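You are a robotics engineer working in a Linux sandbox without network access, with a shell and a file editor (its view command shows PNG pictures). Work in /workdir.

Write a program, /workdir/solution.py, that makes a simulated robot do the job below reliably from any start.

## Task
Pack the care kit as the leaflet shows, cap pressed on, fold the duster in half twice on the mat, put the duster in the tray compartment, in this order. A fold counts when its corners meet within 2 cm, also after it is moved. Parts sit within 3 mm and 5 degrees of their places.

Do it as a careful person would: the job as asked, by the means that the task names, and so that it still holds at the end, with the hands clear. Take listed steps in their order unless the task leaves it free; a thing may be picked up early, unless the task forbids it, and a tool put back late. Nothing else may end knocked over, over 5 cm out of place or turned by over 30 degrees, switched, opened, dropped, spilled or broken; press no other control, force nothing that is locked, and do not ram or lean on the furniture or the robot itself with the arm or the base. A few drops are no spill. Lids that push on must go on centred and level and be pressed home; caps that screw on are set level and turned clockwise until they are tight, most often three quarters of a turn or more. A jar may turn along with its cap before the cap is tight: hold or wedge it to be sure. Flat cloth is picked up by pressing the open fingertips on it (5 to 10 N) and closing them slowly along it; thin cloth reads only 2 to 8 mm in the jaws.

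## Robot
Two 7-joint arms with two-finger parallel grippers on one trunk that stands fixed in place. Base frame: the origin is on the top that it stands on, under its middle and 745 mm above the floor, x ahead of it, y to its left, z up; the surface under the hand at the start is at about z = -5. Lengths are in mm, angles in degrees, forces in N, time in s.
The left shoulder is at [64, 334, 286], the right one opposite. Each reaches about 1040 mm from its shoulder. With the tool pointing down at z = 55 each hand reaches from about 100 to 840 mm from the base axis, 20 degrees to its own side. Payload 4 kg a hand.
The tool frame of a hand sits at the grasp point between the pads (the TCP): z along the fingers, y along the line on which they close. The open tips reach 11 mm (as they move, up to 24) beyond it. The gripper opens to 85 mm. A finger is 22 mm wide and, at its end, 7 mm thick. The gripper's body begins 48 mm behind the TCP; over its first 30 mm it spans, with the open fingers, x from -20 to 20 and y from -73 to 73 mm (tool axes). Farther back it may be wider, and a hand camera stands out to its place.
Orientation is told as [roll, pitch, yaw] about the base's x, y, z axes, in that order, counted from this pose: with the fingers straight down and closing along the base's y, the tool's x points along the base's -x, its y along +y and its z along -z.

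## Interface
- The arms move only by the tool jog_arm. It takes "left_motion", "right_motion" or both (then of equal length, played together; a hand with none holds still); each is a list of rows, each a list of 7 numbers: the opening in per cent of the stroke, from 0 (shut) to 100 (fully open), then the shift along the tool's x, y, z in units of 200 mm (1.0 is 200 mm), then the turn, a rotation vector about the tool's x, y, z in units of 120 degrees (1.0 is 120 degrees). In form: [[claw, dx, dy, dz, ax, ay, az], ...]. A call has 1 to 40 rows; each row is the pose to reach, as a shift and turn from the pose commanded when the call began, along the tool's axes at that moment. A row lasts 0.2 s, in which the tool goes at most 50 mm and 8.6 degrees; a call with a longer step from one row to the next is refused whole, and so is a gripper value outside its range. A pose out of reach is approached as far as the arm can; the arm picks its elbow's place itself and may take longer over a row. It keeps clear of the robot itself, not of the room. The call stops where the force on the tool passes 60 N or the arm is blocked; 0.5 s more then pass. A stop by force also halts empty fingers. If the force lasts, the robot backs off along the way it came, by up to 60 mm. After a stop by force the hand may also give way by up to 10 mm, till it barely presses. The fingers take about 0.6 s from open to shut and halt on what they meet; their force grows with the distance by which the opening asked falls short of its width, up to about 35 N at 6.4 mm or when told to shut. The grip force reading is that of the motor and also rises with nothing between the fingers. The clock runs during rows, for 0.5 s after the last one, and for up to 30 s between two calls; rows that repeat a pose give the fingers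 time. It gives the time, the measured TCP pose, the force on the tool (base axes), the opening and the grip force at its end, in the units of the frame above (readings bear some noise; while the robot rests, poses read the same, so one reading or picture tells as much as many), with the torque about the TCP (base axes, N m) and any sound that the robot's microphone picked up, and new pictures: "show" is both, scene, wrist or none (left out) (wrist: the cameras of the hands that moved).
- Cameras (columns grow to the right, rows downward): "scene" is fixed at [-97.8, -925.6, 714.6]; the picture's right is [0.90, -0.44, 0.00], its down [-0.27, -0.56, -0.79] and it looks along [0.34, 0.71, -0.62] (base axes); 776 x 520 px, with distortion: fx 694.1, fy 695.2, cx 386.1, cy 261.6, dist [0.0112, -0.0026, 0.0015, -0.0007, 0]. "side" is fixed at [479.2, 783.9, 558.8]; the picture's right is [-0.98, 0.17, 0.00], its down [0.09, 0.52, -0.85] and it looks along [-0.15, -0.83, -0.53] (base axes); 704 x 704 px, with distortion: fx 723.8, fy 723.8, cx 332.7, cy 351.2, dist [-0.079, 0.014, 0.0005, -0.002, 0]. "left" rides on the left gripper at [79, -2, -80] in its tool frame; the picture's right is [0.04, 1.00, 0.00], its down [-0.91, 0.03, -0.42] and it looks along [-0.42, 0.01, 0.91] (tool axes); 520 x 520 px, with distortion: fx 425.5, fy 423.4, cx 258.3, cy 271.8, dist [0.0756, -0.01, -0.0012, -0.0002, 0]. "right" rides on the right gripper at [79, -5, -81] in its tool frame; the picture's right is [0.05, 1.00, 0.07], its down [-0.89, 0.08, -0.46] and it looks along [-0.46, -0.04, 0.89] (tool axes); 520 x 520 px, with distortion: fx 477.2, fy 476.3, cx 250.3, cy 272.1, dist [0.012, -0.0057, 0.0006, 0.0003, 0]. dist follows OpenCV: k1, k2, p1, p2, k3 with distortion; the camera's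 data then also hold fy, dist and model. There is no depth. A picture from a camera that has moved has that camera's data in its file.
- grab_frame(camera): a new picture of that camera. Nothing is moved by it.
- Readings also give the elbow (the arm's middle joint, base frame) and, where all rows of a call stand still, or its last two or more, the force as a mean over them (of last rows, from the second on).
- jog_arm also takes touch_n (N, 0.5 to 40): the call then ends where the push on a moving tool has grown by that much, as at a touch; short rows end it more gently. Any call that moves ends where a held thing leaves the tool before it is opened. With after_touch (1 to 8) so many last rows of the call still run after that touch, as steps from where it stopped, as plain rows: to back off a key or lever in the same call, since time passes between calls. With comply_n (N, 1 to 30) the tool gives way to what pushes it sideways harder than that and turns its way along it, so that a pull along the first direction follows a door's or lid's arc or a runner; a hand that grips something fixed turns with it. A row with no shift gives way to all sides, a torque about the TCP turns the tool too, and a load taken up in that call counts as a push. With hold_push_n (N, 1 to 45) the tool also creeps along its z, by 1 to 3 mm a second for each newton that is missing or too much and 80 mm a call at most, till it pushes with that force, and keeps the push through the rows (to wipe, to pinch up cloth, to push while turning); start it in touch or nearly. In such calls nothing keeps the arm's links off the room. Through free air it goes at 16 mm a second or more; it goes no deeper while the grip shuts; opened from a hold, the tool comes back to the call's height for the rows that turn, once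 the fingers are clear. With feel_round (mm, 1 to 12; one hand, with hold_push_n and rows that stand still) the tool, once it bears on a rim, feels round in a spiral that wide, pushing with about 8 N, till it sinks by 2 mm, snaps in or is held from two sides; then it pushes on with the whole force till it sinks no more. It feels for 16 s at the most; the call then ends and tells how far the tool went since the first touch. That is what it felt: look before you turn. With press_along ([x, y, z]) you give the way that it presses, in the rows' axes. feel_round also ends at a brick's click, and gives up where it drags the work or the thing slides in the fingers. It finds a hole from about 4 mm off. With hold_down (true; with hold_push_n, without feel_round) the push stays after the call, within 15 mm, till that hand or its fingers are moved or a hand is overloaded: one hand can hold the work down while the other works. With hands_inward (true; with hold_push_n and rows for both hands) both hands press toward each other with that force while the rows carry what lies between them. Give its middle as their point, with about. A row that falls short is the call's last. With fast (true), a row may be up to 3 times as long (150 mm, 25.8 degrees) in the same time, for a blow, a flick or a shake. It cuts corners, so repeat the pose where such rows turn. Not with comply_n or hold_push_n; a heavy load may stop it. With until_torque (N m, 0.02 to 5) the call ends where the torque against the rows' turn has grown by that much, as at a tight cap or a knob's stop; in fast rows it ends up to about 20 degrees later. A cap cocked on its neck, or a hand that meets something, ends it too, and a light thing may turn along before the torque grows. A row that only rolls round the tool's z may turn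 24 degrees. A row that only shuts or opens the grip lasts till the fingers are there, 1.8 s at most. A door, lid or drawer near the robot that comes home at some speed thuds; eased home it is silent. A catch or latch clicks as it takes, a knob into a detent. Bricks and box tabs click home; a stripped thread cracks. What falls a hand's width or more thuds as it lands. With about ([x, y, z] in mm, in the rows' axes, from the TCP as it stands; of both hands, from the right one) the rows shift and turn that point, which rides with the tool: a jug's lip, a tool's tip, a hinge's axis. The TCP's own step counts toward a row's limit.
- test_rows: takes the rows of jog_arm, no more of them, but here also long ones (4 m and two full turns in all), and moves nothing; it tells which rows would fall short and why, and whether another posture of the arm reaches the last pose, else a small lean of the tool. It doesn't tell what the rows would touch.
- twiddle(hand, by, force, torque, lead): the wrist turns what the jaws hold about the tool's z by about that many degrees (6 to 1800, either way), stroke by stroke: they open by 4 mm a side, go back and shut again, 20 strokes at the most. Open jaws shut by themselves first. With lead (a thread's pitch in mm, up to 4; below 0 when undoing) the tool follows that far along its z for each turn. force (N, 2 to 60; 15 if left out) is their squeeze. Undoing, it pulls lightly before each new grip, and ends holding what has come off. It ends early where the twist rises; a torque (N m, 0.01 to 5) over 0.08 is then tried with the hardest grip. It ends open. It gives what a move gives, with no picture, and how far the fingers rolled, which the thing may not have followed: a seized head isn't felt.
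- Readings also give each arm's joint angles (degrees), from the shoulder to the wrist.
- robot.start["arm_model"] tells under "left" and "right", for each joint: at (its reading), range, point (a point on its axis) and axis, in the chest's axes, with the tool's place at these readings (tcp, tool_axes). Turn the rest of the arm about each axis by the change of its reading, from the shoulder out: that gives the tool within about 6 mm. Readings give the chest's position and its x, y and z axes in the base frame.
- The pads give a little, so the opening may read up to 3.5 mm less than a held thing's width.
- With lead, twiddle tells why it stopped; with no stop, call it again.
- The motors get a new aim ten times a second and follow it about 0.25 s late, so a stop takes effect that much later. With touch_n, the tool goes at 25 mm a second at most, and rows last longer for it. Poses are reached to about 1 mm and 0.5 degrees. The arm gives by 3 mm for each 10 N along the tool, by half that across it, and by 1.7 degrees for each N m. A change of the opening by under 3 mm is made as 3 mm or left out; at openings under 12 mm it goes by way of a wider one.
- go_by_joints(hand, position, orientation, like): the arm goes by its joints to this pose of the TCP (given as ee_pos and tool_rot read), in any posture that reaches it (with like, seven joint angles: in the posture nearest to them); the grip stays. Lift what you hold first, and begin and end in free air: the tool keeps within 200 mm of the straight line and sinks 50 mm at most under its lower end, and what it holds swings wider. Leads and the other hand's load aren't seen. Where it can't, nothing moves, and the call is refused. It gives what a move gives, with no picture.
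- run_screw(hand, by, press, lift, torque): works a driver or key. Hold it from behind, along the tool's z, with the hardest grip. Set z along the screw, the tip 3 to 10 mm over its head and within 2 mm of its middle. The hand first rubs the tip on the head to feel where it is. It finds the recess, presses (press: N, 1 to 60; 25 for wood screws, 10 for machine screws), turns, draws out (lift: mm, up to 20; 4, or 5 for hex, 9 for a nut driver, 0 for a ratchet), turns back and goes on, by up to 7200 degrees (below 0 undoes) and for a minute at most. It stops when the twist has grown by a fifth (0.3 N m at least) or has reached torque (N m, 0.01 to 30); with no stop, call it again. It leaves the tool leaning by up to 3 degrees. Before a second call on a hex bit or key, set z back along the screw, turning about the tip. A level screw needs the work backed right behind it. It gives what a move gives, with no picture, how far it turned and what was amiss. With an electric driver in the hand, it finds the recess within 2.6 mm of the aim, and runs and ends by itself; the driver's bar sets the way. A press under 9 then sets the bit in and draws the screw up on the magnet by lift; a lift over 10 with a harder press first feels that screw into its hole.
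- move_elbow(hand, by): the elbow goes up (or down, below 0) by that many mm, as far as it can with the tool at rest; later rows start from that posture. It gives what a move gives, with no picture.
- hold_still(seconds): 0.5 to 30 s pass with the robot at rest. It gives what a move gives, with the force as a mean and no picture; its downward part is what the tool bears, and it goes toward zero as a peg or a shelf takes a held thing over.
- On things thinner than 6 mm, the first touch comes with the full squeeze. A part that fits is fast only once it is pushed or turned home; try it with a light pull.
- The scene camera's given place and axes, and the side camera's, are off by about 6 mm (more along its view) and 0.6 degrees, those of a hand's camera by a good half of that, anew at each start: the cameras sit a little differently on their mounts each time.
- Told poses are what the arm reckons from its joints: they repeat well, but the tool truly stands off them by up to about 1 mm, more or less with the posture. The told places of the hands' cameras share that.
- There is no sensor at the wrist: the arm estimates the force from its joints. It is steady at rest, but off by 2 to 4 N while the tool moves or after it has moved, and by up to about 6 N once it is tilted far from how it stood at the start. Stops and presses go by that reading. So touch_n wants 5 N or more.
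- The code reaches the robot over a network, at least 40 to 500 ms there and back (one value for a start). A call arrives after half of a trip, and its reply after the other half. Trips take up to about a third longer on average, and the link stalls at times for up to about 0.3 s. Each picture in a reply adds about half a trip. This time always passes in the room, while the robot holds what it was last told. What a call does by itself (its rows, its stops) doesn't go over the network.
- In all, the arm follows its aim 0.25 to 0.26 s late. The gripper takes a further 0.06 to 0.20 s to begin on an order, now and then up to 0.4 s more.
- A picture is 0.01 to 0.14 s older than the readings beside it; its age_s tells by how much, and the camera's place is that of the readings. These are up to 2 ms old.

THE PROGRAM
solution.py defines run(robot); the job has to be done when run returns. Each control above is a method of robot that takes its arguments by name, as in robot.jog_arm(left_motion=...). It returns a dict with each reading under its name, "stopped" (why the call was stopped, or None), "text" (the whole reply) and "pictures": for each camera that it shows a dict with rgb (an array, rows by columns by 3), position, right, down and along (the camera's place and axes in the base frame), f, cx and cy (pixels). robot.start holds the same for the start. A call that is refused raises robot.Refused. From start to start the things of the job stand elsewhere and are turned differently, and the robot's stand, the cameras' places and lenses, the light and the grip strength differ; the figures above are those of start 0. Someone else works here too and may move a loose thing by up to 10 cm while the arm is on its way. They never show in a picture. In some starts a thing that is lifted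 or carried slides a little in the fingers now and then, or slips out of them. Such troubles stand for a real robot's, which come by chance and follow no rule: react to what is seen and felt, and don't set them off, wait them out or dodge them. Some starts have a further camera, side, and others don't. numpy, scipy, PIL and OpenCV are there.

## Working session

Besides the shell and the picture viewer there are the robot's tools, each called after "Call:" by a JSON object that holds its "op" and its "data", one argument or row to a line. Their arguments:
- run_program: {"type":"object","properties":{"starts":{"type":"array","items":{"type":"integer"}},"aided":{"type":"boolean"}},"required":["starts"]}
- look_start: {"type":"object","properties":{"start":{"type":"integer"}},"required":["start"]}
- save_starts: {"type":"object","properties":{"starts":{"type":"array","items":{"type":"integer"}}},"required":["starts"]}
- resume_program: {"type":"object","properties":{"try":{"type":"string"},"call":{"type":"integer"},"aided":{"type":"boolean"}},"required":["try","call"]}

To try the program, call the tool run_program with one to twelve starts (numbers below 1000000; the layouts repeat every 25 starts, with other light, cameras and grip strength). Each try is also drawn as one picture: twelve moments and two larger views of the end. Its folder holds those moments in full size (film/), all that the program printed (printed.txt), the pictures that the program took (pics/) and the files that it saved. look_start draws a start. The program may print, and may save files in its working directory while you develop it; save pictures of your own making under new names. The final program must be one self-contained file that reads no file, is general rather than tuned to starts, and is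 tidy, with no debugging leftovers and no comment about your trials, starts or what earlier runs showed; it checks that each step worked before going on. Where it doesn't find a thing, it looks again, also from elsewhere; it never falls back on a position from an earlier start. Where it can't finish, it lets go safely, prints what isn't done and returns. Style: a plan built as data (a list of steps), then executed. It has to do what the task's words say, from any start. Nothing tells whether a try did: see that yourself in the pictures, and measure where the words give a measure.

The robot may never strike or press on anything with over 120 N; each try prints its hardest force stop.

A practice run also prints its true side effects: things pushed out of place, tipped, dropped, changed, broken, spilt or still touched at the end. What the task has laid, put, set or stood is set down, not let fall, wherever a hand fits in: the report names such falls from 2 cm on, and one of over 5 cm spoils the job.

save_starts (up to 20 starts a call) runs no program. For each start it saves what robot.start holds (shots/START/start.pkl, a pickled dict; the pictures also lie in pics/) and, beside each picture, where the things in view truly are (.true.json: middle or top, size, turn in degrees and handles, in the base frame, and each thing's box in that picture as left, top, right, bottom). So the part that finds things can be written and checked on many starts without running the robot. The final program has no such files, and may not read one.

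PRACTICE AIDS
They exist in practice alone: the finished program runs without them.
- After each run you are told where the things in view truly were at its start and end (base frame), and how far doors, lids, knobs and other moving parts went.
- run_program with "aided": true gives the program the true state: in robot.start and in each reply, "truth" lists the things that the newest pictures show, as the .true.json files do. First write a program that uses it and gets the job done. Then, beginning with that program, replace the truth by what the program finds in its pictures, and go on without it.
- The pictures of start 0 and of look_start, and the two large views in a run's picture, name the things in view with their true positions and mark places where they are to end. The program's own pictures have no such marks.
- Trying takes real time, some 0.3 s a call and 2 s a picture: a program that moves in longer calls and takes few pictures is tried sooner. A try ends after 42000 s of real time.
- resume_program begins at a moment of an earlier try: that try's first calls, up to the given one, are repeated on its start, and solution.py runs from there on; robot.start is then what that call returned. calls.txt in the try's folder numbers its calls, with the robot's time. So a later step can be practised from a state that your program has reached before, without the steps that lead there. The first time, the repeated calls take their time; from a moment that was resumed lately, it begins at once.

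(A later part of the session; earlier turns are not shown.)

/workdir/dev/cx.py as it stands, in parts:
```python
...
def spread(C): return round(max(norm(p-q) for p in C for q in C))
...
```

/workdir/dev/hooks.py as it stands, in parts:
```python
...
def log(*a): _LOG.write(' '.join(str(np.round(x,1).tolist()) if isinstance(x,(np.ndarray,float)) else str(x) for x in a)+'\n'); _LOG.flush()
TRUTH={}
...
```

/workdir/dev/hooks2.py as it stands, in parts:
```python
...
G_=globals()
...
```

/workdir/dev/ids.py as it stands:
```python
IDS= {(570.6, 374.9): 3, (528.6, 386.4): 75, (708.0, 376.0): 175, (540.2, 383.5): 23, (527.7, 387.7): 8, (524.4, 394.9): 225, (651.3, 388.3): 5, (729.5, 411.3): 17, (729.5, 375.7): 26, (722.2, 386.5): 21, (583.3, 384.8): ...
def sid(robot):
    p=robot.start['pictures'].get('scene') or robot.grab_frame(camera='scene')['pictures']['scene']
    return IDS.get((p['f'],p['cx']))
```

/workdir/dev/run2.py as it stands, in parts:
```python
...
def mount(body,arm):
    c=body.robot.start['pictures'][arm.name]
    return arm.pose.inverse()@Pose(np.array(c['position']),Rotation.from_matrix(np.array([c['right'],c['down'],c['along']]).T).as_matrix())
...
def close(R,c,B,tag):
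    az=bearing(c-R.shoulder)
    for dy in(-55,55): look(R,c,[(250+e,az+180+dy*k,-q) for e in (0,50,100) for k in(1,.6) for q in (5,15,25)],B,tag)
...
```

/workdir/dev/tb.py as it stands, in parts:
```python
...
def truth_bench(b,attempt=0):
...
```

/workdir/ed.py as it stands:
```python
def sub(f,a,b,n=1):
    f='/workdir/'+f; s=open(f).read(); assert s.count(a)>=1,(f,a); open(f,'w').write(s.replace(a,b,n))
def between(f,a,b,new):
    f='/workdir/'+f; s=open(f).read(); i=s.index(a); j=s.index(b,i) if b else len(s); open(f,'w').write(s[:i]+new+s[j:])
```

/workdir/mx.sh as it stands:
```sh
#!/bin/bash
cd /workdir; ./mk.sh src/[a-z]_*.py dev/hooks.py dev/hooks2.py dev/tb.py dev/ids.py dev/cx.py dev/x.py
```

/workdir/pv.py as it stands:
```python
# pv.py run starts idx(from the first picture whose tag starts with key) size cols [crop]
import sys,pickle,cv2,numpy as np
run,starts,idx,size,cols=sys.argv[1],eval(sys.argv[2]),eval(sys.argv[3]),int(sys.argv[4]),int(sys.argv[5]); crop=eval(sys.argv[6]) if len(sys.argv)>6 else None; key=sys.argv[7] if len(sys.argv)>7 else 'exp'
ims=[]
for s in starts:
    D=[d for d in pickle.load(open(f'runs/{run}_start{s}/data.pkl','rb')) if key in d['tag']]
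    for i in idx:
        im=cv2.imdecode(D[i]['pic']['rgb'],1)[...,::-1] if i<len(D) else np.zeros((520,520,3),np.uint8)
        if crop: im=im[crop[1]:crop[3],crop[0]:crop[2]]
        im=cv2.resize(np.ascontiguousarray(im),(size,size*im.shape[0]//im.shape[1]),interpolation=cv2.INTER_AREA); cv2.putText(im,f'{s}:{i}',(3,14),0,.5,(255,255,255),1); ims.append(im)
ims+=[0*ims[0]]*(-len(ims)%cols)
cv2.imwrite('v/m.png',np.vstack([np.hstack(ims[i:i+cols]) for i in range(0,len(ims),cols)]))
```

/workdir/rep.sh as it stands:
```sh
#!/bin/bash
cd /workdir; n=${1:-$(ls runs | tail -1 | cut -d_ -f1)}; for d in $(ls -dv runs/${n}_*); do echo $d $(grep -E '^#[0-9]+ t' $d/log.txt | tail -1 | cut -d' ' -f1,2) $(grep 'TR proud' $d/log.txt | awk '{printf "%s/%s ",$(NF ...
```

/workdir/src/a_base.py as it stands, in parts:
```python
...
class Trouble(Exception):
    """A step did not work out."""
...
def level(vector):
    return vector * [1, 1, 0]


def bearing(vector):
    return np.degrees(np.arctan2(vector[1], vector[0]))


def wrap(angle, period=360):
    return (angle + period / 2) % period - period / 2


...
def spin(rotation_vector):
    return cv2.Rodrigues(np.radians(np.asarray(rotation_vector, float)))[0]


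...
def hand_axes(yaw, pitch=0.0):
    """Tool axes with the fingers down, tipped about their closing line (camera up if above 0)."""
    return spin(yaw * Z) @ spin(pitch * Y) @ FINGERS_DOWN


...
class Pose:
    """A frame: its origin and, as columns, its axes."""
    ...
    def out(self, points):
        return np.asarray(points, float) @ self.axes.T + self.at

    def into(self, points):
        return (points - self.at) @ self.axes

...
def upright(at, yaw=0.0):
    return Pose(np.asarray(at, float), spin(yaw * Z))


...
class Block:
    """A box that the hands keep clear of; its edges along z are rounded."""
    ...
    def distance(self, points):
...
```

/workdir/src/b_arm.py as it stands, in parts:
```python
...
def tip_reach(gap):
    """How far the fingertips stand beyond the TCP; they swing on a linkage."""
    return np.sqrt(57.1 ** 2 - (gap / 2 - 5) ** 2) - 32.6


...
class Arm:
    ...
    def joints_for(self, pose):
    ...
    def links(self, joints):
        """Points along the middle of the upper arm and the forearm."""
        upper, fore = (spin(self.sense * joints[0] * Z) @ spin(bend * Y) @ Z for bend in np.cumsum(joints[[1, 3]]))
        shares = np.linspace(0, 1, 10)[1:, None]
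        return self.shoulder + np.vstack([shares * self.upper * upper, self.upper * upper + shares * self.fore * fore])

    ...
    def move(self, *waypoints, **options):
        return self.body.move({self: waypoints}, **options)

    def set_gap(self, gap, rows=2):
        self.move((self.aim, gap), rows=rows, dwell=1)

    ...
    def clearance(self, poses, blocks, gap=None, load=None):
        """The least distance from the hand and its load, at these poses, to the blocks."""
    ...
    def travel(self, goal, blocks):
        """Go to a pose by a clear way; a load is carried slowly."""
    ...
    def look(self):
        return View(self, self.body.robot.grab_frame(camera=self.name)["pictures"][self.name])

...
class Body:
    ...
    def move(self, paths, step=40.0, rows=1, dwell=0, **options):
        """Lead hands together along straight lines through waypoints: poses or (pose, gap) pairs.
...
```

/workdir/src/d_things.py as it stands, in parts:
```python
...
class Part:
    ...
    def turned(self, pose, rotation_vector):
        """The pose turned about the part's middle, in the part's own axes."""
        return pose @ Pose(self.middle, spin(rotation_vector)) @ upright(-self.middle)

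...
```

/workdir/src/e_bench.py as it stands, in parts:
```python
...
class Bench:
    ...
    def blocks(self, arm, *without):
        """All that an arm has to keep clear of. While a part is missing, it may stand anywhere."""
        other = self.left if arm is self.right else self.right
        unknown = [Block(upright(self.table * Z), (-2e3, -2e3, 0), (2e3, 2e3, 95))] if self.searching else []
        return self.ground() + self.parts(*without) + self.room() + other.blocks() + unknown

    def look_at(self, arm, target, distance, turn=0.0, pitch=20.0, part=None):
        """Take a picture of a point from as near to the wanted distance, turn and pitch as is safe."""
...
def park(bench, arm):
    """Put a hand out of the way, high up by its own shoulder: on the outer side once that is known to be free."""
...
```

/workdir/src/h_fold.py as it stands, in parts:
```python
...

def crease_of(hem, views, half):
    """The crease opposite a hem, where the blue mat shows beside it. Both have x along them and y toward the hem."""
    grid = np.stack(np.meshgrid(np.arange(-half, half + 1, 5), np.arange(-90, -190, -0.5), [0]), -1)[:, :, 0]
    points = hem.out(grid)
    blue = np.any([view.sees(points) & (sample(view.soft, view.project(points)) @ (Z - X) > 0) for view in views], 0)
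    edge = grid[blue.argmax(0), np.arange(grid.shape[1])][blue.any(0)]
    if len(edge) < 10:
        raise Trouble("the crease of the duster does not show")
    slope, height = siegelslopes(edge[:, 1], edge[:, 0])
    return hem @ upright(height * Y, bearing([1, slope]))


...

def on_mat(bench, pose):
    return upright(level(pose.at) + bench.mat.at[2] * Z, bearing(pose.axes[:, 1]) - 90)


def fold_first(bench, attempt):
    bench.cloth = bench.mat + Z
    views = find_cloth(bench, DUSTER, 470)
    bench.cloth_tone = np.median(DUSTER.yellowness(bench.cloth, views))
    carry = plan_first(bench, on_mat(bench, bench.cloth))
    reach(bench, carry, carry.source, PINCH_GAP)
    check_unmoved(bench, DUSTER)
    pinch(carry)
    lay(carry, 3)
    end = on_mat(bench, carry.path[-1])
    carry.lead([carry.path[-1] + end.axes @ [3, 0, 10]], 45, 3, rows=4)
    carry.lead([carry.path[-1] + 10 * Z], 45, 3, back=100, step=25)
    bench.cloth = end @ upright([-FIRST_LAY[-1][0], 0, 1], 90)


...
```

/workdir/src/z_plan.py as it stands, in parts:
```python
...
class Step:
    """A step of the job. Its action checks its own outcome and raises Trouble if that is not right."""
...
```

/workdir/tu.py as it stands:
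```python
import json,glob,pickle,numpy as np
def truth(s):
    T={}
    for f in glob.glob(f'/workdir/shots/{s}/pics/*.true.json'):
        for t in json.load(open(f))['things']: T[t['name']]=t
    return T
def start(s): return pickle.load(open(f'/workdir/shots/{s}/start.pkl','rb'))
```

View /workdir/v/m.png

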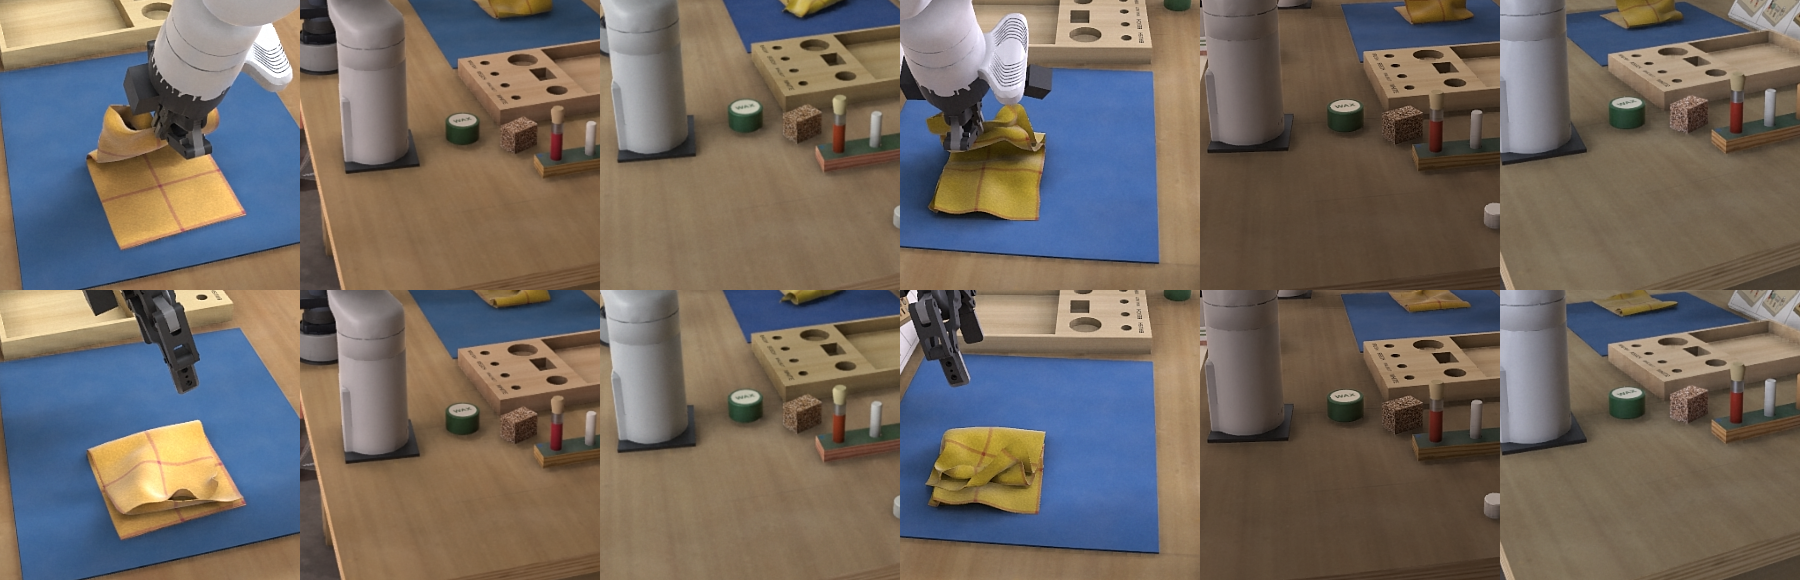

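```bash
cd /workdir && mkdir -p old && cp src/g_cloth.py src/h_fold.py old/ && cp dev/x.py old/x_trials.py && sed -n '/^class Face/,$p' src/d_things.py && sed -n '/^class Pose/,/^class Block/p' src/a_base.py | grep -E 'def |"""' && sed -n '/    def look_at/,/    def look_around/p' src/e_bench.py
```

```text
class Face(Flat):
    """The upper face of the duster: its hems and lines, and spots within the squares between the lines."""

    def __init__(self, name, xs, ys, *outlines):
        super().__init__(*outlines)
        self.name = name
        self.spots = np.vstack([ring(20, 0, 4) + middle for middle in product(xs, ys, [0])])

    def yellowness(self, pose, views):
        """The log of green over blue at each spot that shows."""
        points = pose.out(self.spots)
        colours = np.vstack([sample(view.soft, view.project(points))[view.sees(points)] for view in views]) + 15
        return np.log(colours[:, 1] / colours[:, 2])

    def cover(self, pose, views, tone=None):
        """The share of its spots that are as yellow as the tone or, without one, as the best of them."""
        yellow = self.yellowness(pose, views)
        return np.mean(yellow > (tone or np.quantile(yellow, 0.75)) - 0.3) if len(yellow) else 0


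DUSTER = Face("open duster", (-105, -35, 35, 105), (-105, -35, 35, 105),
              rectangle_outline(0, 0, DUSTER_HALF, DUSTER_SHORT_HALF, 9),
              *(stripe((x, -DUSTER_SHORT_HALF, 0), (x, DUSTER_SHORT_HALF, 0)) for x in (-70, 0, 70)))
STRIP = Face("duster folded once", (-105, -35, 35, 105), (-35, -100),
             *(line_outline((x, 0, 0), (x, -110, 0), 8) for x in (-DUSTER_HALF, DUSTER_HALF)),
             line_outline(-DUSTER_HALF * X, DUSTER_HALF * X, 9), stripe((-DUSTER_HALF, -70, 0), (DUSTER_HALF, -70, 0)),
             *(stripe((x, 0, 0), (x, -110, 0)) for x in (-70, 0, 70)))
SQUARE = Face("duster folded twice", (35, 100), (-35, -100),
              line_outline(0 * X, 100 * X, 6), line_outline(0 * Y, -100 * Y, 6),
              stripe((70, 0, 0), (70, -90, 0)), stripe((0, -70, 0), (90, -70, 0)))


    """A frame: its origin and, as columns, its axes."""
    def __matmul__(self, other):
    def __add__(self, shift):
    def out(self, points):
    def into(self, points):
    def inverse(self):
    def turned(self, rotation_vector):
    def toward(self, other, share):
    def yaw(self):
def upright(at, yaw=0.0):
    def look_at(self, arm, target, distance, turn=0.0, pitch=20.0, part=None):
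        """Take a picture of a point from as near to the wanted distance, turn and pitch as is safe."""
        blocks, screens = self.blocks(arm), self.parts(part) + self.room()
        changes = product((0, -40, 50, 110, 200), (0, -20, 20, -45, 45), (0, -10, 10, -20, 20, -32, 32))
        for farther, aside, tip in sorted(changes, key=lambda change: norm(np.divide(change, (60, 30, 12)))):
            axes = hand_axes(bearing(target - arm.shoulder) + 180 + turn + aside, pitch + tip)
            pose = Pose(target - axes @ arm.mount.out((distance + farther) * (Z - 0.08 * Y)), axes)
            if arm.slack(pose) < 3 or arm.clearance([pose], blocks) < 22:
                continue
            sight = np.linspace(target, (pose @ arm.mount).at, 40)
            if part is None or all(block.distance(sight).min() > 3 for block in screens):
                arm.travel(pose, blocks)
                arm.move(pose)
                return [arm.look()]
        return []

    def look_around(self, spots, distance, offset):
```

```bash
cd /workdir && cat > src/g_cloth.py <<'F'
# ---------------------------------------------------------------------------------------------
# The duster: holding it
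# ---------------------------------------------------------------------------------------------
# The hands hold the cloth along a line. The frame of such a line has its origin at the
# fingertips, y along the line and x along the way in which the fingers close.

PINCH_GAP, SCOOP_GAP, SCOOP_LEAN = 55, 70, 30
FLAP = 23


def leaning(frame, x, z, lean=0.0):
    """A line at this place in a frame, with the hands leaning toward its x."""
    return frame @ Pose(x * X + z * Z, spin(lean * Y))


@dataclass(frozen=True)
class Hold:
    """Where along a line a hand holds it, and how the hand is turned."""
    arm: Arm
    place: float
    yaw: float

    def tool(self, line, gap=0.0):
        return line @ Pose(self.place * Y + tip_reach(gap) * Z, hand_axes(self.yaw))


def best_hold(arm, place, lines):
    """The hold with which a hand follows these lines most easily."""
    slack, hold = max(((min(arm.slack(hold.tool(line)) for line in lines), hold)
                       for hold in (Hold(arm, place, 90), Hold(arm, place, -90))
                       if abs(np.diff([arm.joints_for(hold.tool(line))[6] for line in lines])).max() < 150),
                      key=lambda each: each[0], default=(-1, None))
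    if slack < 0:
        raise Trouble(f"the duster is out of the {arm.name} hand's reach")
    return hold


def lead(holds, lines, gaps=0.0, **options):
    """Move the hands with their line through these poses and openings."""
    stops = list(zip(lines, np.broadcast_to(gaps, len(lines))))
    return holds[0].arm.body.move({hold.arm: [(hold.tool(line, gap), gap) for line, gap in stops] for hold in holds}, **options)


def reach(bench, holds, line, gap):
    """Bring the open hands above a line."""
    for hold in holds:
        hold.arm.set_gap(gap)
        hold.arm.travel(hold.tool(line + 80 * Z, gap), bench.blocks(hold.arm))
    lead(holds, [line + 55 * Z], gap, step=30, dwell=1)


F
python3 - <<'F'
s=open('/workdir/old/h_fold.py').read()
open('/workdir/src/h_fold.py','w').write(s[:s.index('def crease_of')]+s[s.index('def on_mat'):s.index('def fold_first')])
F
cat > dev/x.py <<'F'
I_=lambda a:str(np.round(a).astype(int).tolist()).replace(' ','')
TC=lambda:np.array(TRUTH['duster']['own_corners'])
def cloth_bench(b,attempt=0):
    G_['B_']=b; truth_bench(b); b.packed=list(TN); G_['V']=dict(DEF,**VARS.get(sid(b.body.robot),{})); log('REP > V',*VARS.get(sid(b.body.robot),{}).items())
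def say(name,frame,*arms):
    for a in arms: a.look()
    C=TC(); log('REP >',name,spread(C) if spread(C)<150 else '',I_(frame.into(C)[:,:2]),'top',round(TRUTH['duster']['top_z']-frame.at[2]))
def pinch(H,line):
    body=H[0].arm.body; lead(H,[line+20*Z],55,step=30); lead(H,[line+4*Z],55,step=8,dwell=1)
    body.move({h.arm:[h.arm.aim] for h in H},dwell=7,hold_push_n=8); g=V['ease']
    for rows in (round((55-g)/4),2,2):
        if body.move({h.arm:[(h.arm.aim,g)] for h in H},rows=rows,dwell=1 if g else 3,hold_push_n=8): break
    if g: lead(H,[line+5*Z],g,rows=3,dwell=1); lead(H,[line+3*Z],0,rows=7,dwell=2)
    log('REP > grip',*[h.arm.gap for h in H])
def fold1(b,attempt):
    b.left.look(); C=TC(); du=upright(level(C.mean(0))+b.mat.at[2]*Z,b.mat.yaw+wrap(bearing(C[3]-C[0])-b.mat.yaw,90))
    hem=b.tray@upright([V['x0'],V['y0']+117,-27])
    P=((-62,172,0),(-56,152,0),(-22,128,0),(12,105,.1),(57,75,.4),(88,44,.7),(106,22,.9),(117,12,1))
    path=[leaning((hem+13.5*s*Z)@Pose(0*X,spin(-6.7*s*X)),x,z,V['l1']*(x+62)/179) for x,z,s in P]
    way=[du,du+172*Z,*path]; H=[best_hold(b.right,-113,way),best_hold(b.left,113,way)]
    reach(b,H,du,55); pinch(H,du); H=[Hold(h.arm,h.place*116/113,h.yaw) for h in H]
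    lead(H,way[1:2],step=12); lead(H,path[:1],step=25,dwell=3); lead(H,path[1:],step=12)
    e=path[-1]; lead(H,[e+hem.axes@[3,0,10]],45,rows=4); lead(H,[e+110*Z],45,step=25)
    park(b,b.left); b.look_at(b.right,hem.out(70*X),400,0,10); say('strip',hem); b.cloth=hem
def lower(frame,x,z,lean,gap): return leaning(frame,x,z,lean)@upright(-gap/2*X)
def fold2(b,attempt):
    C=TC(); C=C[np.argsort(b.tray.into(C)[:,1])]; qr,ql=C[:2].mean(0),C[2:].mean(0)
    if 'DRY' in G_: qr,ql=b.cloth.out(-139*Y),b.cloth.out(139*Y)
    yaw=bearing(qr-ql); R=upright(level(qr)+b.tray.at[2]*Z,yaw)@upright([-FLAP,V['c'],0]); E=upright(level(ql)+b.mat.at[2]*Z,yaw)@upright(69*Y)
    L=35; G=50; x0=E.into(R.at)[0]; x1=FLAP+V['d']; F=E@upright((V['c']-69)*Y)
    arc=lambda le:[leaning(F,x0+(x1-x0)*f,z,L-(L+le)*min(1,f*1.25)) for f,z in((.06,58),(.25,92),(.5,103),(.75,75),(.9,40),(1,12))]
    for le in range(V['le'],-20,-5):
        try: H=[best_hold(b.right,0,[lower(R,45,-16,L,G),*arc(le),arc(le)[-1]+E.axes@[-25,0,40]])]; break
        except Trouble: pass
    path=arc(le); reach(b,H,lower(R,45,0,L,G),G); b.look_at(b.left,E.out(140*X),470,0,30)
    lead(H,[lower(R,45,-16,L,G)],G,step=20); lead(H,[lower(R,11,-16,L,G)],G,step=8,dwell=1); b.right.look()
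    lead(H,[lower(R,x,z,L,G) for x,z in((8,-5),(7,3),(4,5))],G,step=5)
    gs=np.linspace(G,0,9)[1:]; lead(H,[lower(R,4,5,L,g) for g in gs],gs,dwell=3); b.right.look(); log('REP > grip',b.right.gap,'le',le)
    lead(H,path[:3],step=12); b.left.look(); lead(H,path[3:5],step=12); b.left.look(); lead(H,path[5:],step=8,dwell=1); say('held',E,b.left)
    e=path[-1]; lead(H,[e+E.axes@[-7,0,3]],13,rows=3); lead(H,[e+E.axes@[-25,0,40]],13,step=8)
    b.look_at(b.right,E.out(70*X),300,0,10); say('square',E,b.left); b.cloth=E
def stow(b,attempt):
    K=b.cloth@upright(V['k']*X); G=SCOOP_GAP; L=SCOOP_LEAN; F=b.tray@upright([70,-58,-24],-90)
    P=((-138,168),(-140,130),(-134,122),(-100,102),(-58,72),(-28,42),(-10,20),(0,10)) if V['hang'] else ((-190,90),(-70,85),(-28,50),(-10,22),(0,10))
    path=[leaning(F,x,z,V['l3']*max(0,1+x/140)) for x,z in P]; up=[leaning(K,-20,70),leaning(K,-10,165)][:1+V['hang']]
    H=[best_hold(b.right,0,[lower(K,38,4,L,G),*up,*path])]; reach(b,H,lower(K,38,4,L,G),G)
    lead(H,[lower(K,38,10,L,G)],G,step=20); lead(H,[lower(K,36,3.8,L,G),lower(K,6,3.8,L,G)],G,step=6)
    gs=np.linspace(G,0,11)[1:]; lead(H,[lower(K,6,7.8-4*g/G,L,g) for g in gs],gs,dwell=3); b.right.look(); log('REP > grip',b.right.gap)
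    lead(H,up+path[:1],step=12,dwell=3); b.left.look(); lead(H,path[1:],step=12)
    e=path[-1]; lead(H,[e+F.axes@[6.5,0,3],e+F.axes@[12,0,50]],13,rows=4)
    b.look_at(b.right,F.out(-50*X),300,0,10); say('final',F@upright(-119*X))
PLAN=[Step(f.__name__,f,(),1) for f in(cloth_bench,fold1,fold2,stow)]
DEF=dict(ease=28,x0=0,y0=96,l1=10,c=69,d=2,le=25,k=117,hang=1,l3=25)
VARS={1:dict(ease=0),2:dict(hang=0),6:dict(c=58),10:dict(y0=92),11:dict(hang=0,c=58)}
F
./mx.sh; python3 dry.py '(0,1,2,5,6,10,12,14,18)' 2>/dev/null
```

```text
0 slack 4.5 [] 
1 slack -2.2 [] 
2 slack 1.4 ['REP !! fold2: the right arm has no clear way', 'REP !! Not done: fold2; stow'] 
5 slack -2.4 [] 
6 slack 11.8 [] 
10 slack 4.3 [] 
12 slack 11.8 ['REP !! fold2: the right arm has no clear way', 'REP !! Not done: fold2; stow'] 
14 slack 7.8 [] 
18 slack 11.8 ["REP !! fold1: the duster is out of the left hand's reach", 'REP !! Not done: fold1; fold2; stow'] 
```

```bash
cd /workdir && python3 dry.py '(2,)' 2>/dev/null; tail -12 /tmp/dry/log.txt | cut -c1-140; grep -E 'go_ l' /tmp/dry/log.txt | tail -1 | cut -c1-140
```

```text
2 slack 1.4 ['REP !! fold2: the right arm has no clear way', 'REP !! Not done: fold2; stow'] 
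#37 t0.0 jog r  [452.3, 97.7, 124.9] [-10.0, 0.0, 178.0] F [0.0, 0.0, 0.0] gap 3 0.1 q [44, 41, 0, 82, -9, 50, -40] ['']
#38 PIC left fold2
#39 t0.0 jog r  [455.7, 196.0, 62.2] [5.0, 0.0, 178.0] F [0.0, 0.0, 0.0] gap 3 0.1 q [54, 65, 0, 43, 3, 77, -57] ['']
#40 PIC left fold2
#41 t0.0 jog r  [456.5, 219.0, 34.2] [5.0, 0.0, 178.0] F [0.0, 0.0, 0.0] gap 3 0.1 q [55, 71, 0, 35, 3, 79, -58] ['']
#42 PIC left fold2/say
REP > held  [[-100,-224],[169,-195],[138,82],[-131,52]] top 14
#43 t0.0 jog r  [456.7, 226.0, 37.4] [5.0, 0.0, 178.0] F [0.0, 0.0, 0.0] gap 13.0 0.1 q [56, 72, 0, 31, 3, 81, -58] ['']
#44 t0.0 jog r  [457.4, 244.0, 74.4] [5.0, 0.0, 178.0] F [0.0, 0.0, 0.0] gap 13.0 0.1 q [56, 75, 0, 17, 3, 92, -58] ['']
REP !! fold2: the right arm has no clear way
REP !! Not done: fold2; stow
REP END
#28 t0.0 go_ l  [355.8, 178.4, 347.5] [0.0, 30.0, 149.8] F [0.0, 0.0, 0.0] gap 45.0 0.1 q [24, -18, 0, 121, -4, 47, 8] ['']
```

```bash
cd /workdir && python3 - <<'F'
from ed import *
sub('dev/x.py',"b.look_at(b.left,E.out(140*X),470,0,30)","watch(b,E.out(120*X),[H[0].tool(p) for p in path]+[H[0].tool(path[-1])+E.axes@[-30,0,150]])")
sub('dev/x.py',"def lower(","""def watch(b,t,tools):
    a=b.left; B=b.blocks(a)+[Block(p,(-100,-75,-330),(100,75,20),30) for p in tools]
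    for d,pitch,turn in product((450,520,600,700),(25,15,5,-5),(-20,-40,0,-60,20)):
        ax=hand_axes(bearing(t-a.shoulder)+180+turn,pitch); p=Pose(t-ax@a.mount.out(d*(Z-.08*Y)),ax)
        if a.slack(p)>2 and a.clearance([p],B)>45 and min(k.distance(a.links(a.joints_for(p))).min() for k in B[-7:])>70: return a.travel(p,b.blocks(a))
def lower(""")
F
./mx.sh; python3 dry.py '(0,1,2,6,10,11,12)' 2>/dev/null
```

```text
0 slack 4.5 [] 
1 slack -2.2 [] 
2 slack 1.4 [] 
6 slack 11.8 [] 
10 slack 7.7 [] 
11 slack 3.5 [] 
12 slack 11.8 [] 
```

Call:
{"op": "run_program", "data": {
  "starts": [0,1,2,6,10,11],
  "aided": true
}}

```text
start 0: the program ran to its end; ended at 127 s after 60 calls; force stops 0; side effects: none; picture: runs/045_start0/film.png
truly, at the start (base frame, mm): small wax tin middle [188.0, -312.0, 9.0], turned 12.0 degrees; cork block middle [263.0, -353.0, 12.0], turned -151.0 degrees; oil bottle middle [489.0, -401.0, 37.0], turned 14.0 degrees; wax brush middle [296.0, -426.0, 44.0], turned -85.0 degrees; beech wax stick middle [396.0, -418.0, 29.0], turned -85.0 degrees; walnut wax stick middle [446.0, -413.0, 29.0], turned -85.0 degrees; white wax stick middle [346.0, -422.0, 29.0], turned -85.0 degrees; bottle cap middle [341.0, -558.0, 4.0], turned 50.0 degrees; duster middle [384.0, 146.0, 0.0], its own corners [[222.0, 251.0, -1.0], [274.0, -15.0, -1.0], [547.0, 39.0, -1.0], [495.0, 305.0, -1.0]], 99% lying open; mat top [373.0, 133.0, -2.0], turned -85.0 degrees; tray compartment top [469.0, -162.0, 1.0], turned -82.0 degrees; wooden tray middle [400.0, -171.0, 10.0], turned -82.0 degrees; leaflet middle [680.0, -34.0, 128.0], turned -85.0 degrees
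truly, at the end (base frame, mm): small wax tin middle [188.0, -312.0, 9.0], turned 12.0 degrees; cork block middle [263.0, -353.0, 12.0], turned -151.0 degrees; oil bottle middle [489.0, -401.0, 37.0], turned 14.0 degrees; wax brush middle [296.0, -426.0, 44.0], turned -85.0 degrees; beech wax stick middle [396.0, -418.0, 29.0], turned -85.0 degrees; walnut wax stick middle [446.0, -413.0, 29.0], turned -85.0 degrees; white wax stick middle [346.0, -422.0, 29.0], turned -85.0 degrees; bottle cap middle [341.0, -558.0, 4.0], turned 50.0 degrees; duster middle [480.0, -138.0, 17.0], its own corners [[405.0, -111.0, 2.0], [460.0, -113.0, 8.0], [411.0, -58.0, 28.0], [480.0, -18.0, -1.0]], 36% lying open; mat top [373.0, 133.0, -2.0], turned -85.0 degrees; tray compartment top [465.0, -161.0, 1.0], turned -88.0 degrees; wooden tray middle [395.0, -164.0, 10.0], turned -88.0 degrees; leaflet middle [680.0, -34.0, 128.0], turned -85.0 degrees

start 1: the program ran to its end; ended at 158 s after 58 calls; force stops 0; side effects: none; picture: runs/045_start1/film.png
truly, at the start (base frame, mm): small wax tin middle [361.0, -411.0, 13.0], turned 154.0 degrees; cork block middle [204.0, -286.0, 16.0], turned -180.0 degrees; oil bottle middle [379.0, -287.0, 41.0], turned -136.0 degrees; wax brush middle [241.0, -361.0, 48.0], turned -92.0 degrees; beech wax stick middle [391.0, -367.0, 33.0], turned -92.0 degrees; walnut wax stick middle [341.0, -365.0, 33.0], turned -92.0 degrees; white wax stick middle [291.0, -363.0, 33.0], turned -92.0 degrees; bottle cap middle [134.0, -371.0, 8.0], turned -102.0 degrees; duster middle [373.0, 199.0, 3.0], its own corners [[229.0, 327.0, 3.0], [240.0, 57.0, 3.0], [518.0, 69.0, 3.0], [506.0, 340.0, 3.0]], 99% lying open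; mat top [386.0, 184.0, 2.0], turned -92.0 degrees; tray compartment top [447.0, -146.0, 5.0], turned -93.0 degrees; leaflet middle [667.0, -22.0, 132.0], turned -92.0 degrees; wooden tray middle [377.0, -143.0, 14.0], turned -93.0 degrees
truly, at the end (base frame, mm): small wax tin middle [361.0, -411.0, 13.0], turned 154.0 degrees; cork block middle [204.0, -286.0, 16.0], turned -180.0 degrees; oil bottle middle [379.0, -287.0, 41.0], turned -136.0 degrees; wax brush middle [241.0, -361.0, 48.0], turned -92.0 degrees; beech wax stick middle [391.0, -367.0, 33.0], turned -92.0 degrees; walnut wax stick middle [341.0, -365.0, 33.0], turned -92.0 degrees; white wax stick middle [291.0, -363.0, 33.0], turned -92.0 degrees; bottle cap middle [134.0, -371.0, 8.0], turned -102.0 degrees; duster middle [454.0, 82.0, 7.0], its own corners [[393.0, 198.0, 4.0], [394.0, 56.0, 16.0], [383.0, -40.0, 2.0], [393.0, 202.0, 3.0]], 43% lying open; mat top [386.0, 184.0, 2.0], turned -92.0 degrees; tray compartment top [456.0, -147.0, 5.0], turned -95.0 degrees; wooden tray middle [386.0, -141.0, 14.0], turned -95.0 degrees; leaflet middle [667.0, -22.0, 132.0], turned -92.0 degrees

start 2: the program ran to its end; ended at 125 s after 60 calls; force stops 0; side effects: none; picture: runs/045_start2/film.png
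truly, at the start (base frame, mm): small wax tin middle [345.0, -414.0, 9.0], turned 54.0 degrees; cork block middle [473.0, -327.0, 12.0], turned -104.0 degrees; oil bottle middle [171.0, -362.0, 37.0], turned 139.0 degrees; wax brush middle [299.0, -345.0, 44.0], turned -90.0 degrees; beech wax stick middle [349.0, -345.0, 29.0], turned -90.0 degrees; walnut wax stick middle [249.0, -345.0, 29.0], turned -90.0 degrees; white wax stick middle [399.0, -345.0, 29.0], turned -90.0 degrees; bottle cap middle [255.0, -433.0, 4.0], turned -122.0 degrees; duster middle [385.0, 226.0, 0.0], its own corners [[237.0, 350.0, -1.0], [257.0, 80.0, -1.0], [534.0, 101.0, -1.0], [514.0, 371.0, -1.0]], 99% lying open; mat top [374.0, 205.0, -2.0], turned -90.0 degrees; tray compartment top [446.0, -110.0, 1.0], turned -92.0 degrees; wooden tray middle [376.0, -107.0, 10.0], turned -92.0 degrees; leaflet middle [660.0, 20.0, 128.0], turned -91.0 degrees
truly, at the end (base frame, mm): small wax tin middle [345.0, -414.0, 9.0], turned 54.0 degrees; cork block middle [473.0, -327.0, 12.0], turned -104.0 degrees; oil bottle middle [171.0, -362.0, 37.0], turned 139.0 degrees; wax brush middle [299.0, -345.0, 44.0], turned -90.0 degrees; beech wax stick middle [349.0, -345.0, 29.0], turned -90.0 degrees; walnut wax stick middle [249.0, -345.0, 29.0], turned -90.0 degrees; white wax stick middle [399.0, -345.0, 29.0], turned -90.0 degrees; bottle cap middle [255.0, -433.0, 4.0], turned -122.0 degrees; duster middle [435.0, -94.0, 12.0], its own corners [[401.0, -49.0, 3.0], [402.0, -55.0, 2.0], [446.0, 1.0, 24.0], [335.0, -12.0, 26.0]], 36% lying open; mat top [374.0, 205.0, -2.0], turned -90.0 degrees; tray compartment top [452.0, -109.0, 1.0], turned -95.0 degrees; wooden tray middle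 [383.0, -103.0, 10.0], turned -95.0 degrees; leaflet middle [660.0, 20.0, 128.0], turned -91.0 degrees

start 6: the program ran to its end; ended at 129 s after 59 calls; force stops 0; side effects: none; picture: runs/045_start6/film.png
truly, at the start (base frame, mm): small wax tin middle [123.0, -623.0, 7.0], turned -41.0 degrees; cork block middle [447.0, -633.0, 10.0], turned -60.0 degrees; oil bottle middle [256.0, -679.0, 35.0], turned -60.0 degrees; wax brush middle [383.0, -582.0, 42.0], turned -92.0 degrees; beech wax stick middle [233.0, -578.0, 27.0], turned -92.0 degrees; walnut wax stick middle [333.0, -581.0, 27.0], turned -92.0 degrees; white wax stick middle [283.0, -579.0, 27.0], turned -92.0 degrees; bottle cap middle [562.0, -585.0, 2.0], turned 167.0 degrees; duster middle [356.0, -42.0, -2.0], its own corners [[204.0, 78.0, -3.0], [231.0, -191.0, -3.0], [507.0, -164.0, -3.0], [481.0, 106.0, -3.0]], 99% lying open; mat top [375.0, -32.0, -4.0], turned -92.0 degrees; tray compartment top [432.0, -381.0, -1.0], turned -93.0 degrees; leaflet middle [662.0, -246.0, 126.0], turned -92.0 degrees; wooden tray middle [362.0, -378.0, 8.0], turned -93.0 degrees
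truly, at the end (base frame, mm): small wax tin middle [123.0, -623.0, 7.0], turned -41.0 degrees; cork block middle [447.0, -633.0, 10.0], turned -60.0 degrees; oil bottle middle [256.0, -679.0, 35.0], turned -60.0 degrees; wax brush middle [383.0, -582.0, 42.0], turned -92.0 degrees; beech wax stick middle [233.0, -578.0, 27.0], turned -92.0 degrees; walnut wax stick middle [333.0, -581.0, 27.0], turned -92.0 degrees; white wax stick middle [283.0, -579.0, 27.0], turned -92.0 degrees; bottle cap middle [562.0, -585.0, 2.0], turned 167.0 degrees; duster middle [440.0, -357.0, 10.0], its own corners [[367.0, -332.0, 18.0], [415.0, -359.0, 0.0], [456.0, -244.0, -6.0], [472.0, -256.0, 36.0]], 34% lying open; mat top [375.0, -32.0, -4.0], turned -92.0 degrees; tray compartment top [444.0, -375.0, -1.0], turned -94.0 degrees; wooden tray middle [375.0, -370.0, 8.0], turned -94.0 degrees; leaflet middle [662.0, -246.0, 126.0], turned -92.0 degrees

start 10: the program ran to its end; ended at 146 s after 61 calls; force stops 0; side effects: none; picture: runs/045_start10/film.png
truly, at the start (base frame, mm): small wax tin middle [209.0, -405.0, 10.0], turned 169.0 degrees; cork block middle [277.0, -437.0, 13.0], turned -106.0 degrees; oil bottle middle [94.0, -238.0, 38.0], turned -163.0 degrees; wax brush middle [226.0, -324.0, 45.0], turned -92.0 degrees; beech wax stick middle [276.0, -326.0, 30.0], turned -92.0 degrees; walnut wax stick middle [375.0, -329.0, 30.0], turned -92.0 degrees; white wax stick middle [325.0, -327.0, 30.0], turned -92.0 degrees; bottle cap middle [571.0, -228.0, 5.0], turned 144.0 degrees; duster middle [355.0, 252.0, 1.0], its own corners [[203.0, 372.0, 0.0], [230.0, 103.0, 0.0], [506.0, 130.0, 0.0], [479.0, 400.0, 0.0]], 98% lying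 open; mat top [369.0, 222.0, -1.0], turned -92.0 degrees; tray compartment top [423.0, -126.0, 2.0], turned -95.0 degrees; wooden tray middle [353.0, -120.0, 11.0], turned -95.0 degrees; leaflet middle [655.0, 26.0, 129.0], turned -92.0 degrees
truly, at the end (base frame, mm): small wax tin middle [209.0, -405.0, 10.0], turned 169.0 degrees; cork block middle [277.0, -437.0, 13.0], turned -106.0 degrees; oil bottle middle [94.0, -238.0, 38.0], turned -163.0 degrees; wax brush middle [226.0, -324.0, 45.0], turned -92.0 degrees; beech wax stick middle [276.0, -326.0, 30.0], turned -92.0 degrees; walnut wax stick middle [375.0, -329.0, 30.0], turned -92.0 degrees; white wax stick middle [325.0, -327.0, 30.0], turned -92.0 degrees; bottle cap middle [571.0, -228.0, 5.0], turned 144.0 degrees; duster middle [441.0, -108.0, 15.0], its own corners [[371.0, -64.0, 3.0], [397.0, -125.0, 3.0], [492.0, -8.0, 8.0], [510.0, -18.0, 44.0]], 33% lying open; mat top [369.0, 222.0, -1.0], turned -92.0 degrees; tray compartment top [431.0, -126.0, 2.0], turned -95.0 degrees; wooden tray middle [362.0, -120.0, 11.0], turned -95.0 degrees; leaflet middle [655.0, 26.0, 129.0], turned -92.0 degrees

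start 11: the program ran to its end; ended at 128 s after 60 calls; force stops 0; side effects: none; picture: runs/045_start11/film.png
truly, at the start (base frame, mm): small wax tin middle [157.0, -412.0, 13.0], turned -25.0 degrees; cork block middle [260.0, -516.0, 16.0], turned -180.0 degrees; oil bottle middle [401.0, -535.0, 41.0], turned -59.0 degrees; wax brush middle [425.0, -431.0, 48.0], turned -86.0 degrees; beech wax stick middle [375.0, -435.0, 33.0], turned -86.0 degrees; walnut wax stick middle [276.0, -442.0, 33.0], turned -86.0 degrees; white wax stick middle [325.0, -439.0, 33.0], turned -86.0 degrees; bottle cap middle [596.0, -407.0, 7.0], turned 150.0 degrees; duster middle [351.0, 134.0, 3.0], its own corners [[195.0, 248.0, 2.0], [233.0, -20.0, 2.0], [508.0, 19.0, 2.0], [470.0, 287.0, 2.0]], 99% lying open; mat top [358.0, 116.0, 2.0], turned -86.0 degrees; tray compartment top [445.0, -186.0, 5.0], turned -86.0 degrees; wooden tray middle [375.0, -191.0, 14.0], turned -86.0 degrees; leaflet middle [666.0, -66.0, 131.0], turned -86.0 degrees
truly, at the end (base frame, mm): small wax tin middle [157.0, -412.0, 13.0], turned -25.0 degrees; cork block middle [260.0, -516.0, 16.0], turned -180.0 degrees; oil bottle middle [401.0, -535.0, 41.0], turned -59.0 degrees; wax brush middle [425.0, -431.0, 48.0], turned -86.0 degrees; beech wax stick middle [375.0, -435.0, 33.0], turned -86.0 degrees; walnut wax stick middle [276.0, -442.0, 33.0], turned -86.0 degrees; white wax stick middle [325.0, -439.0, 33.0], turned -86.0 degrees; bottle cap middle [596.0, -407.0, 7.0], turned 150.0 degrees; duster middle [423.0, 33.0, 5.0], its own corners [[348.0, 159.0, 3.0], [372.0, -38.0, 29.0], [379.0, -64.0, 40.0], [347.0, 154.0, 2.0]], 43% lying open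; mat top [358.0, 116.0, 2.0], turned -86.0 degrees; tray compartment top [454.0, -172.0, 6.0], turned -89.0 degrees; wooden tray middle [384.0, -174.0, 15.0], turned -89.0 degrees; leaflet middle [666.0, -66.0, 131.0], turned -86.0 degrees
```

```bash
cd /workdir && ./rep.sh
```

```text
runs/045_start0 #59 t126.5
> V
> grip 2.0 2.0
> strip  [[-5,136],[-2,-112],[4,-112],[-4,134]] top 36
> grip 0.0 le 20
> held  [[-1,-68],[196,-68],[226,-67],[1,-69]] top 36
> square  [[-1,-68],[196,-68],[226,-67],[1,-69]] top 36
> grip 2.0
> final 120 [[2,-56],[11,-2],[-50,-43],[-80,31]] top 41
runs/045_start1 #57 t156.8
> V ('ease', 0)
> grip 2.4 1.9
> strip  [[-4,135],[2,-111],[5,-112],[-4,134]] top 33
> grip 0.0 le 10
> held  [[2,-66],[211,-72],[225,-70],[2,-67]] top 37
> square  [[2,-66],[211,-72],[225,-70],[2,-67]] top 37
> grip 0.8
> final  [[-280,-72],[-138,-63],[-42,-69],[-284,-72]] top 34
runs/045_start2 #59 t124.8
> V ('hang', 0)
> grip 2.0 2.0
> strip  [[-5,136],[-2,-110],[1,-111],[-5,134]] top 34
> grip 0.0 le 5
> held  [[-1,-69],[226,-72],[227,-71],[0,-69]] top 36
> square  [[-1,-69],[226,-72],[227,-71],[0,-69]] top 36
> grip 2.0
> final 112 [[2,-47],[8,-46],[-50,-4],[-33,-114]] top 47
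runs/045_start6 #58 t128.8
> V ('c', 58)
> grip 2.0 2.0
> strip  [[-5,137],[-3,-112],[0,-113],[-5,135]] top 33
> grip 0.0 le 25
> held  [[0,-69],[194,-71],[223,-69],[1,-69]] top 37
> square  [[0,-69],[194,-71],[223,-69],[1,-69]] top 37
> grip 1.7
> final 131 [[15,-67],[40,-18],[-77,17],[-66,33]] top 37
runs/045_start10 #60 t145.7
> V ('y0', 92)
> grip 2.0 2.0
> strip  [[-3,136],[2,-108],[2,-109],[-3,135]] top 35
> grip 0.0 le 10
> held  [[0,-69],[190,-70],[222,-69],[0,-69]] top 32
> square  [[0,-69],[190,-70],[222,-69],[0,-69]] top 32
> grip 1.6
> final  [[4,-57],[62,-26],[-63,58],[-54,77]] top 52
runs/045_start11 #59 t127.5
> V ('hang', 0) ('c', 58)
> grip 2.0 2.0
> strip  [[-5,137],[-3,-112],[4,-112],[-4,133]] top 35
> grip 0.0 le 25
> held  [[-2,-68],[182,-41],[196,-48],[2,-69]] top 26
> square  [[-2,-68],[182,-41],[196,-48],[2,-69]] top 26
> grip 0.0
> final  [[-290,-73],[-92,-62],[-65,-57],[-285,-74]] top 35
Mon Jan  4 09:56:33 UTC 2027
```

```bash
cd /workdir && python3 pv.py 045 '(0,1,10)' '(1,2,3,4)' 400 4 None fold; grep -E ' (jog|go_) r' runs/045_start0/log.txt | sed -n '10,24p' | cut -c1-125
```

```text
#16 t40.6 jog r  [406.6, 30.0, 190.3] [0.1, 0.3, 101.4] F [0.3, 0.8, -1.3] gap 2.0 17.8 q [48, 32, 4, 86, -2, 63, -123] 
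#17 t43.0 jog r  [325.1, -85.0, 190.6] [0.1, 0.3, 98.1] F [0.3, 0.9, -0.6] gap 2.0 18.1 q [47, 16, 5, 112, -2, 53, -123] 
#18 t48.4 jog r  [505.2, -55.0, 56.0] [9.9, 6.8, 97.8] F [1.8, 0.6, 0.5] gap 2.0 18.2 q [36, 52, 6, 74, -3, 66, -113] 
#19 t49.7 jog r  [508.2, -54.9, 63.8] [9.9, 6.8, 97.8] F [0.8, 0.3, 0.0] gap 45.2 0.1 q [36, 52, 6, 73, -3, 67, -113] 
#20 t51.3 jog r  [504.7, -55.1, 164.7] [9.8, 6.8, 97.9] F [0.8, 1.7, -0.2] gap 45.2 0.0 q [36, 44, 7, 68, -3, 80, -113] 
#22 t62.1 go_ r  [473.7, 48.1, 294.9] [0.1, 10.0, -135.0] F [0.3, 0.7, -0.1] gap 45.2 0.1 q [42, 28, -1, 72, 0, 70, 3] 
#23 t62.9 jog r  [473.7, 48.1, 295.1] [0.1, 10.0, -135.0] F [0.4, 0.7, -0.1] gap 45.2 0.0 q [42, 28, -1, 72, 0, 70, 3] 
#25 t64.1 jog r  [473.7, 48.1, 295.1] [0.1, 10.0, -135.0] F [0.3, 0.7, -0.1] gap 50.4 0.1 q [42, 28, -1, 72, 0, 70, 3] 
#26 t67.3 go_ r  [457.0, -73.2, 136.4] [-35.1, -0.2, -170.6] F [0.3, 0.8, -0.2] gap 50.4 0.0 q [10, 34, 0, 107, -48, 50, 34] 
#27 t68.2 jog r  [456.7, -73.7, 111.5] [-35.1, -0.2, -170.5] F [-1.3, -0.1, 0.3] gap 50.4 0.1 q [10, 37, -2, 108, -50, 47, 38
#29 t74.2 jog r  [457.8, -73.6, 40.6] [-35.1, -0.2, -170.6] F [-0.8, 1.1, 0.4] gap 50.4 0.2 q [7, 46, -5, 109, -56, 39, 48] 
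#30 t75.9 jog r  [454.1, -48.4, 39.0] [-34.0, -0.3, -171.3] F [-0.5, -14.3, -0.5] gap 52.4 7.0 q [11, 46, -6, 109, -57, 36, 4
#32 t78.3 jog r  [453.6, -46.5, 54.3] [-33.3, -0.5, -171.8] F [0.0, -21.4, -9.8] gap 54.0 12.4 q [12, 44, -5, 109, -55, 37, 4
#33 t81.1 jog r  [454.4, -54.9, 49.8] [-34.9, -0.2, -170.6] F [-0.2, -0.1, 0.7] gap 0.0 28.0 q [10, 45, -4, 109, -57, 39, 45]
#35 t84.3 jog r  [435.1, 60.3, 125.1] [-0.5, 0.1, -170.7] F [0.4, 1.5, 0.5] gap 0.0 27.7 q [59, 42, 24, 83, -19, 59, -22] 
```

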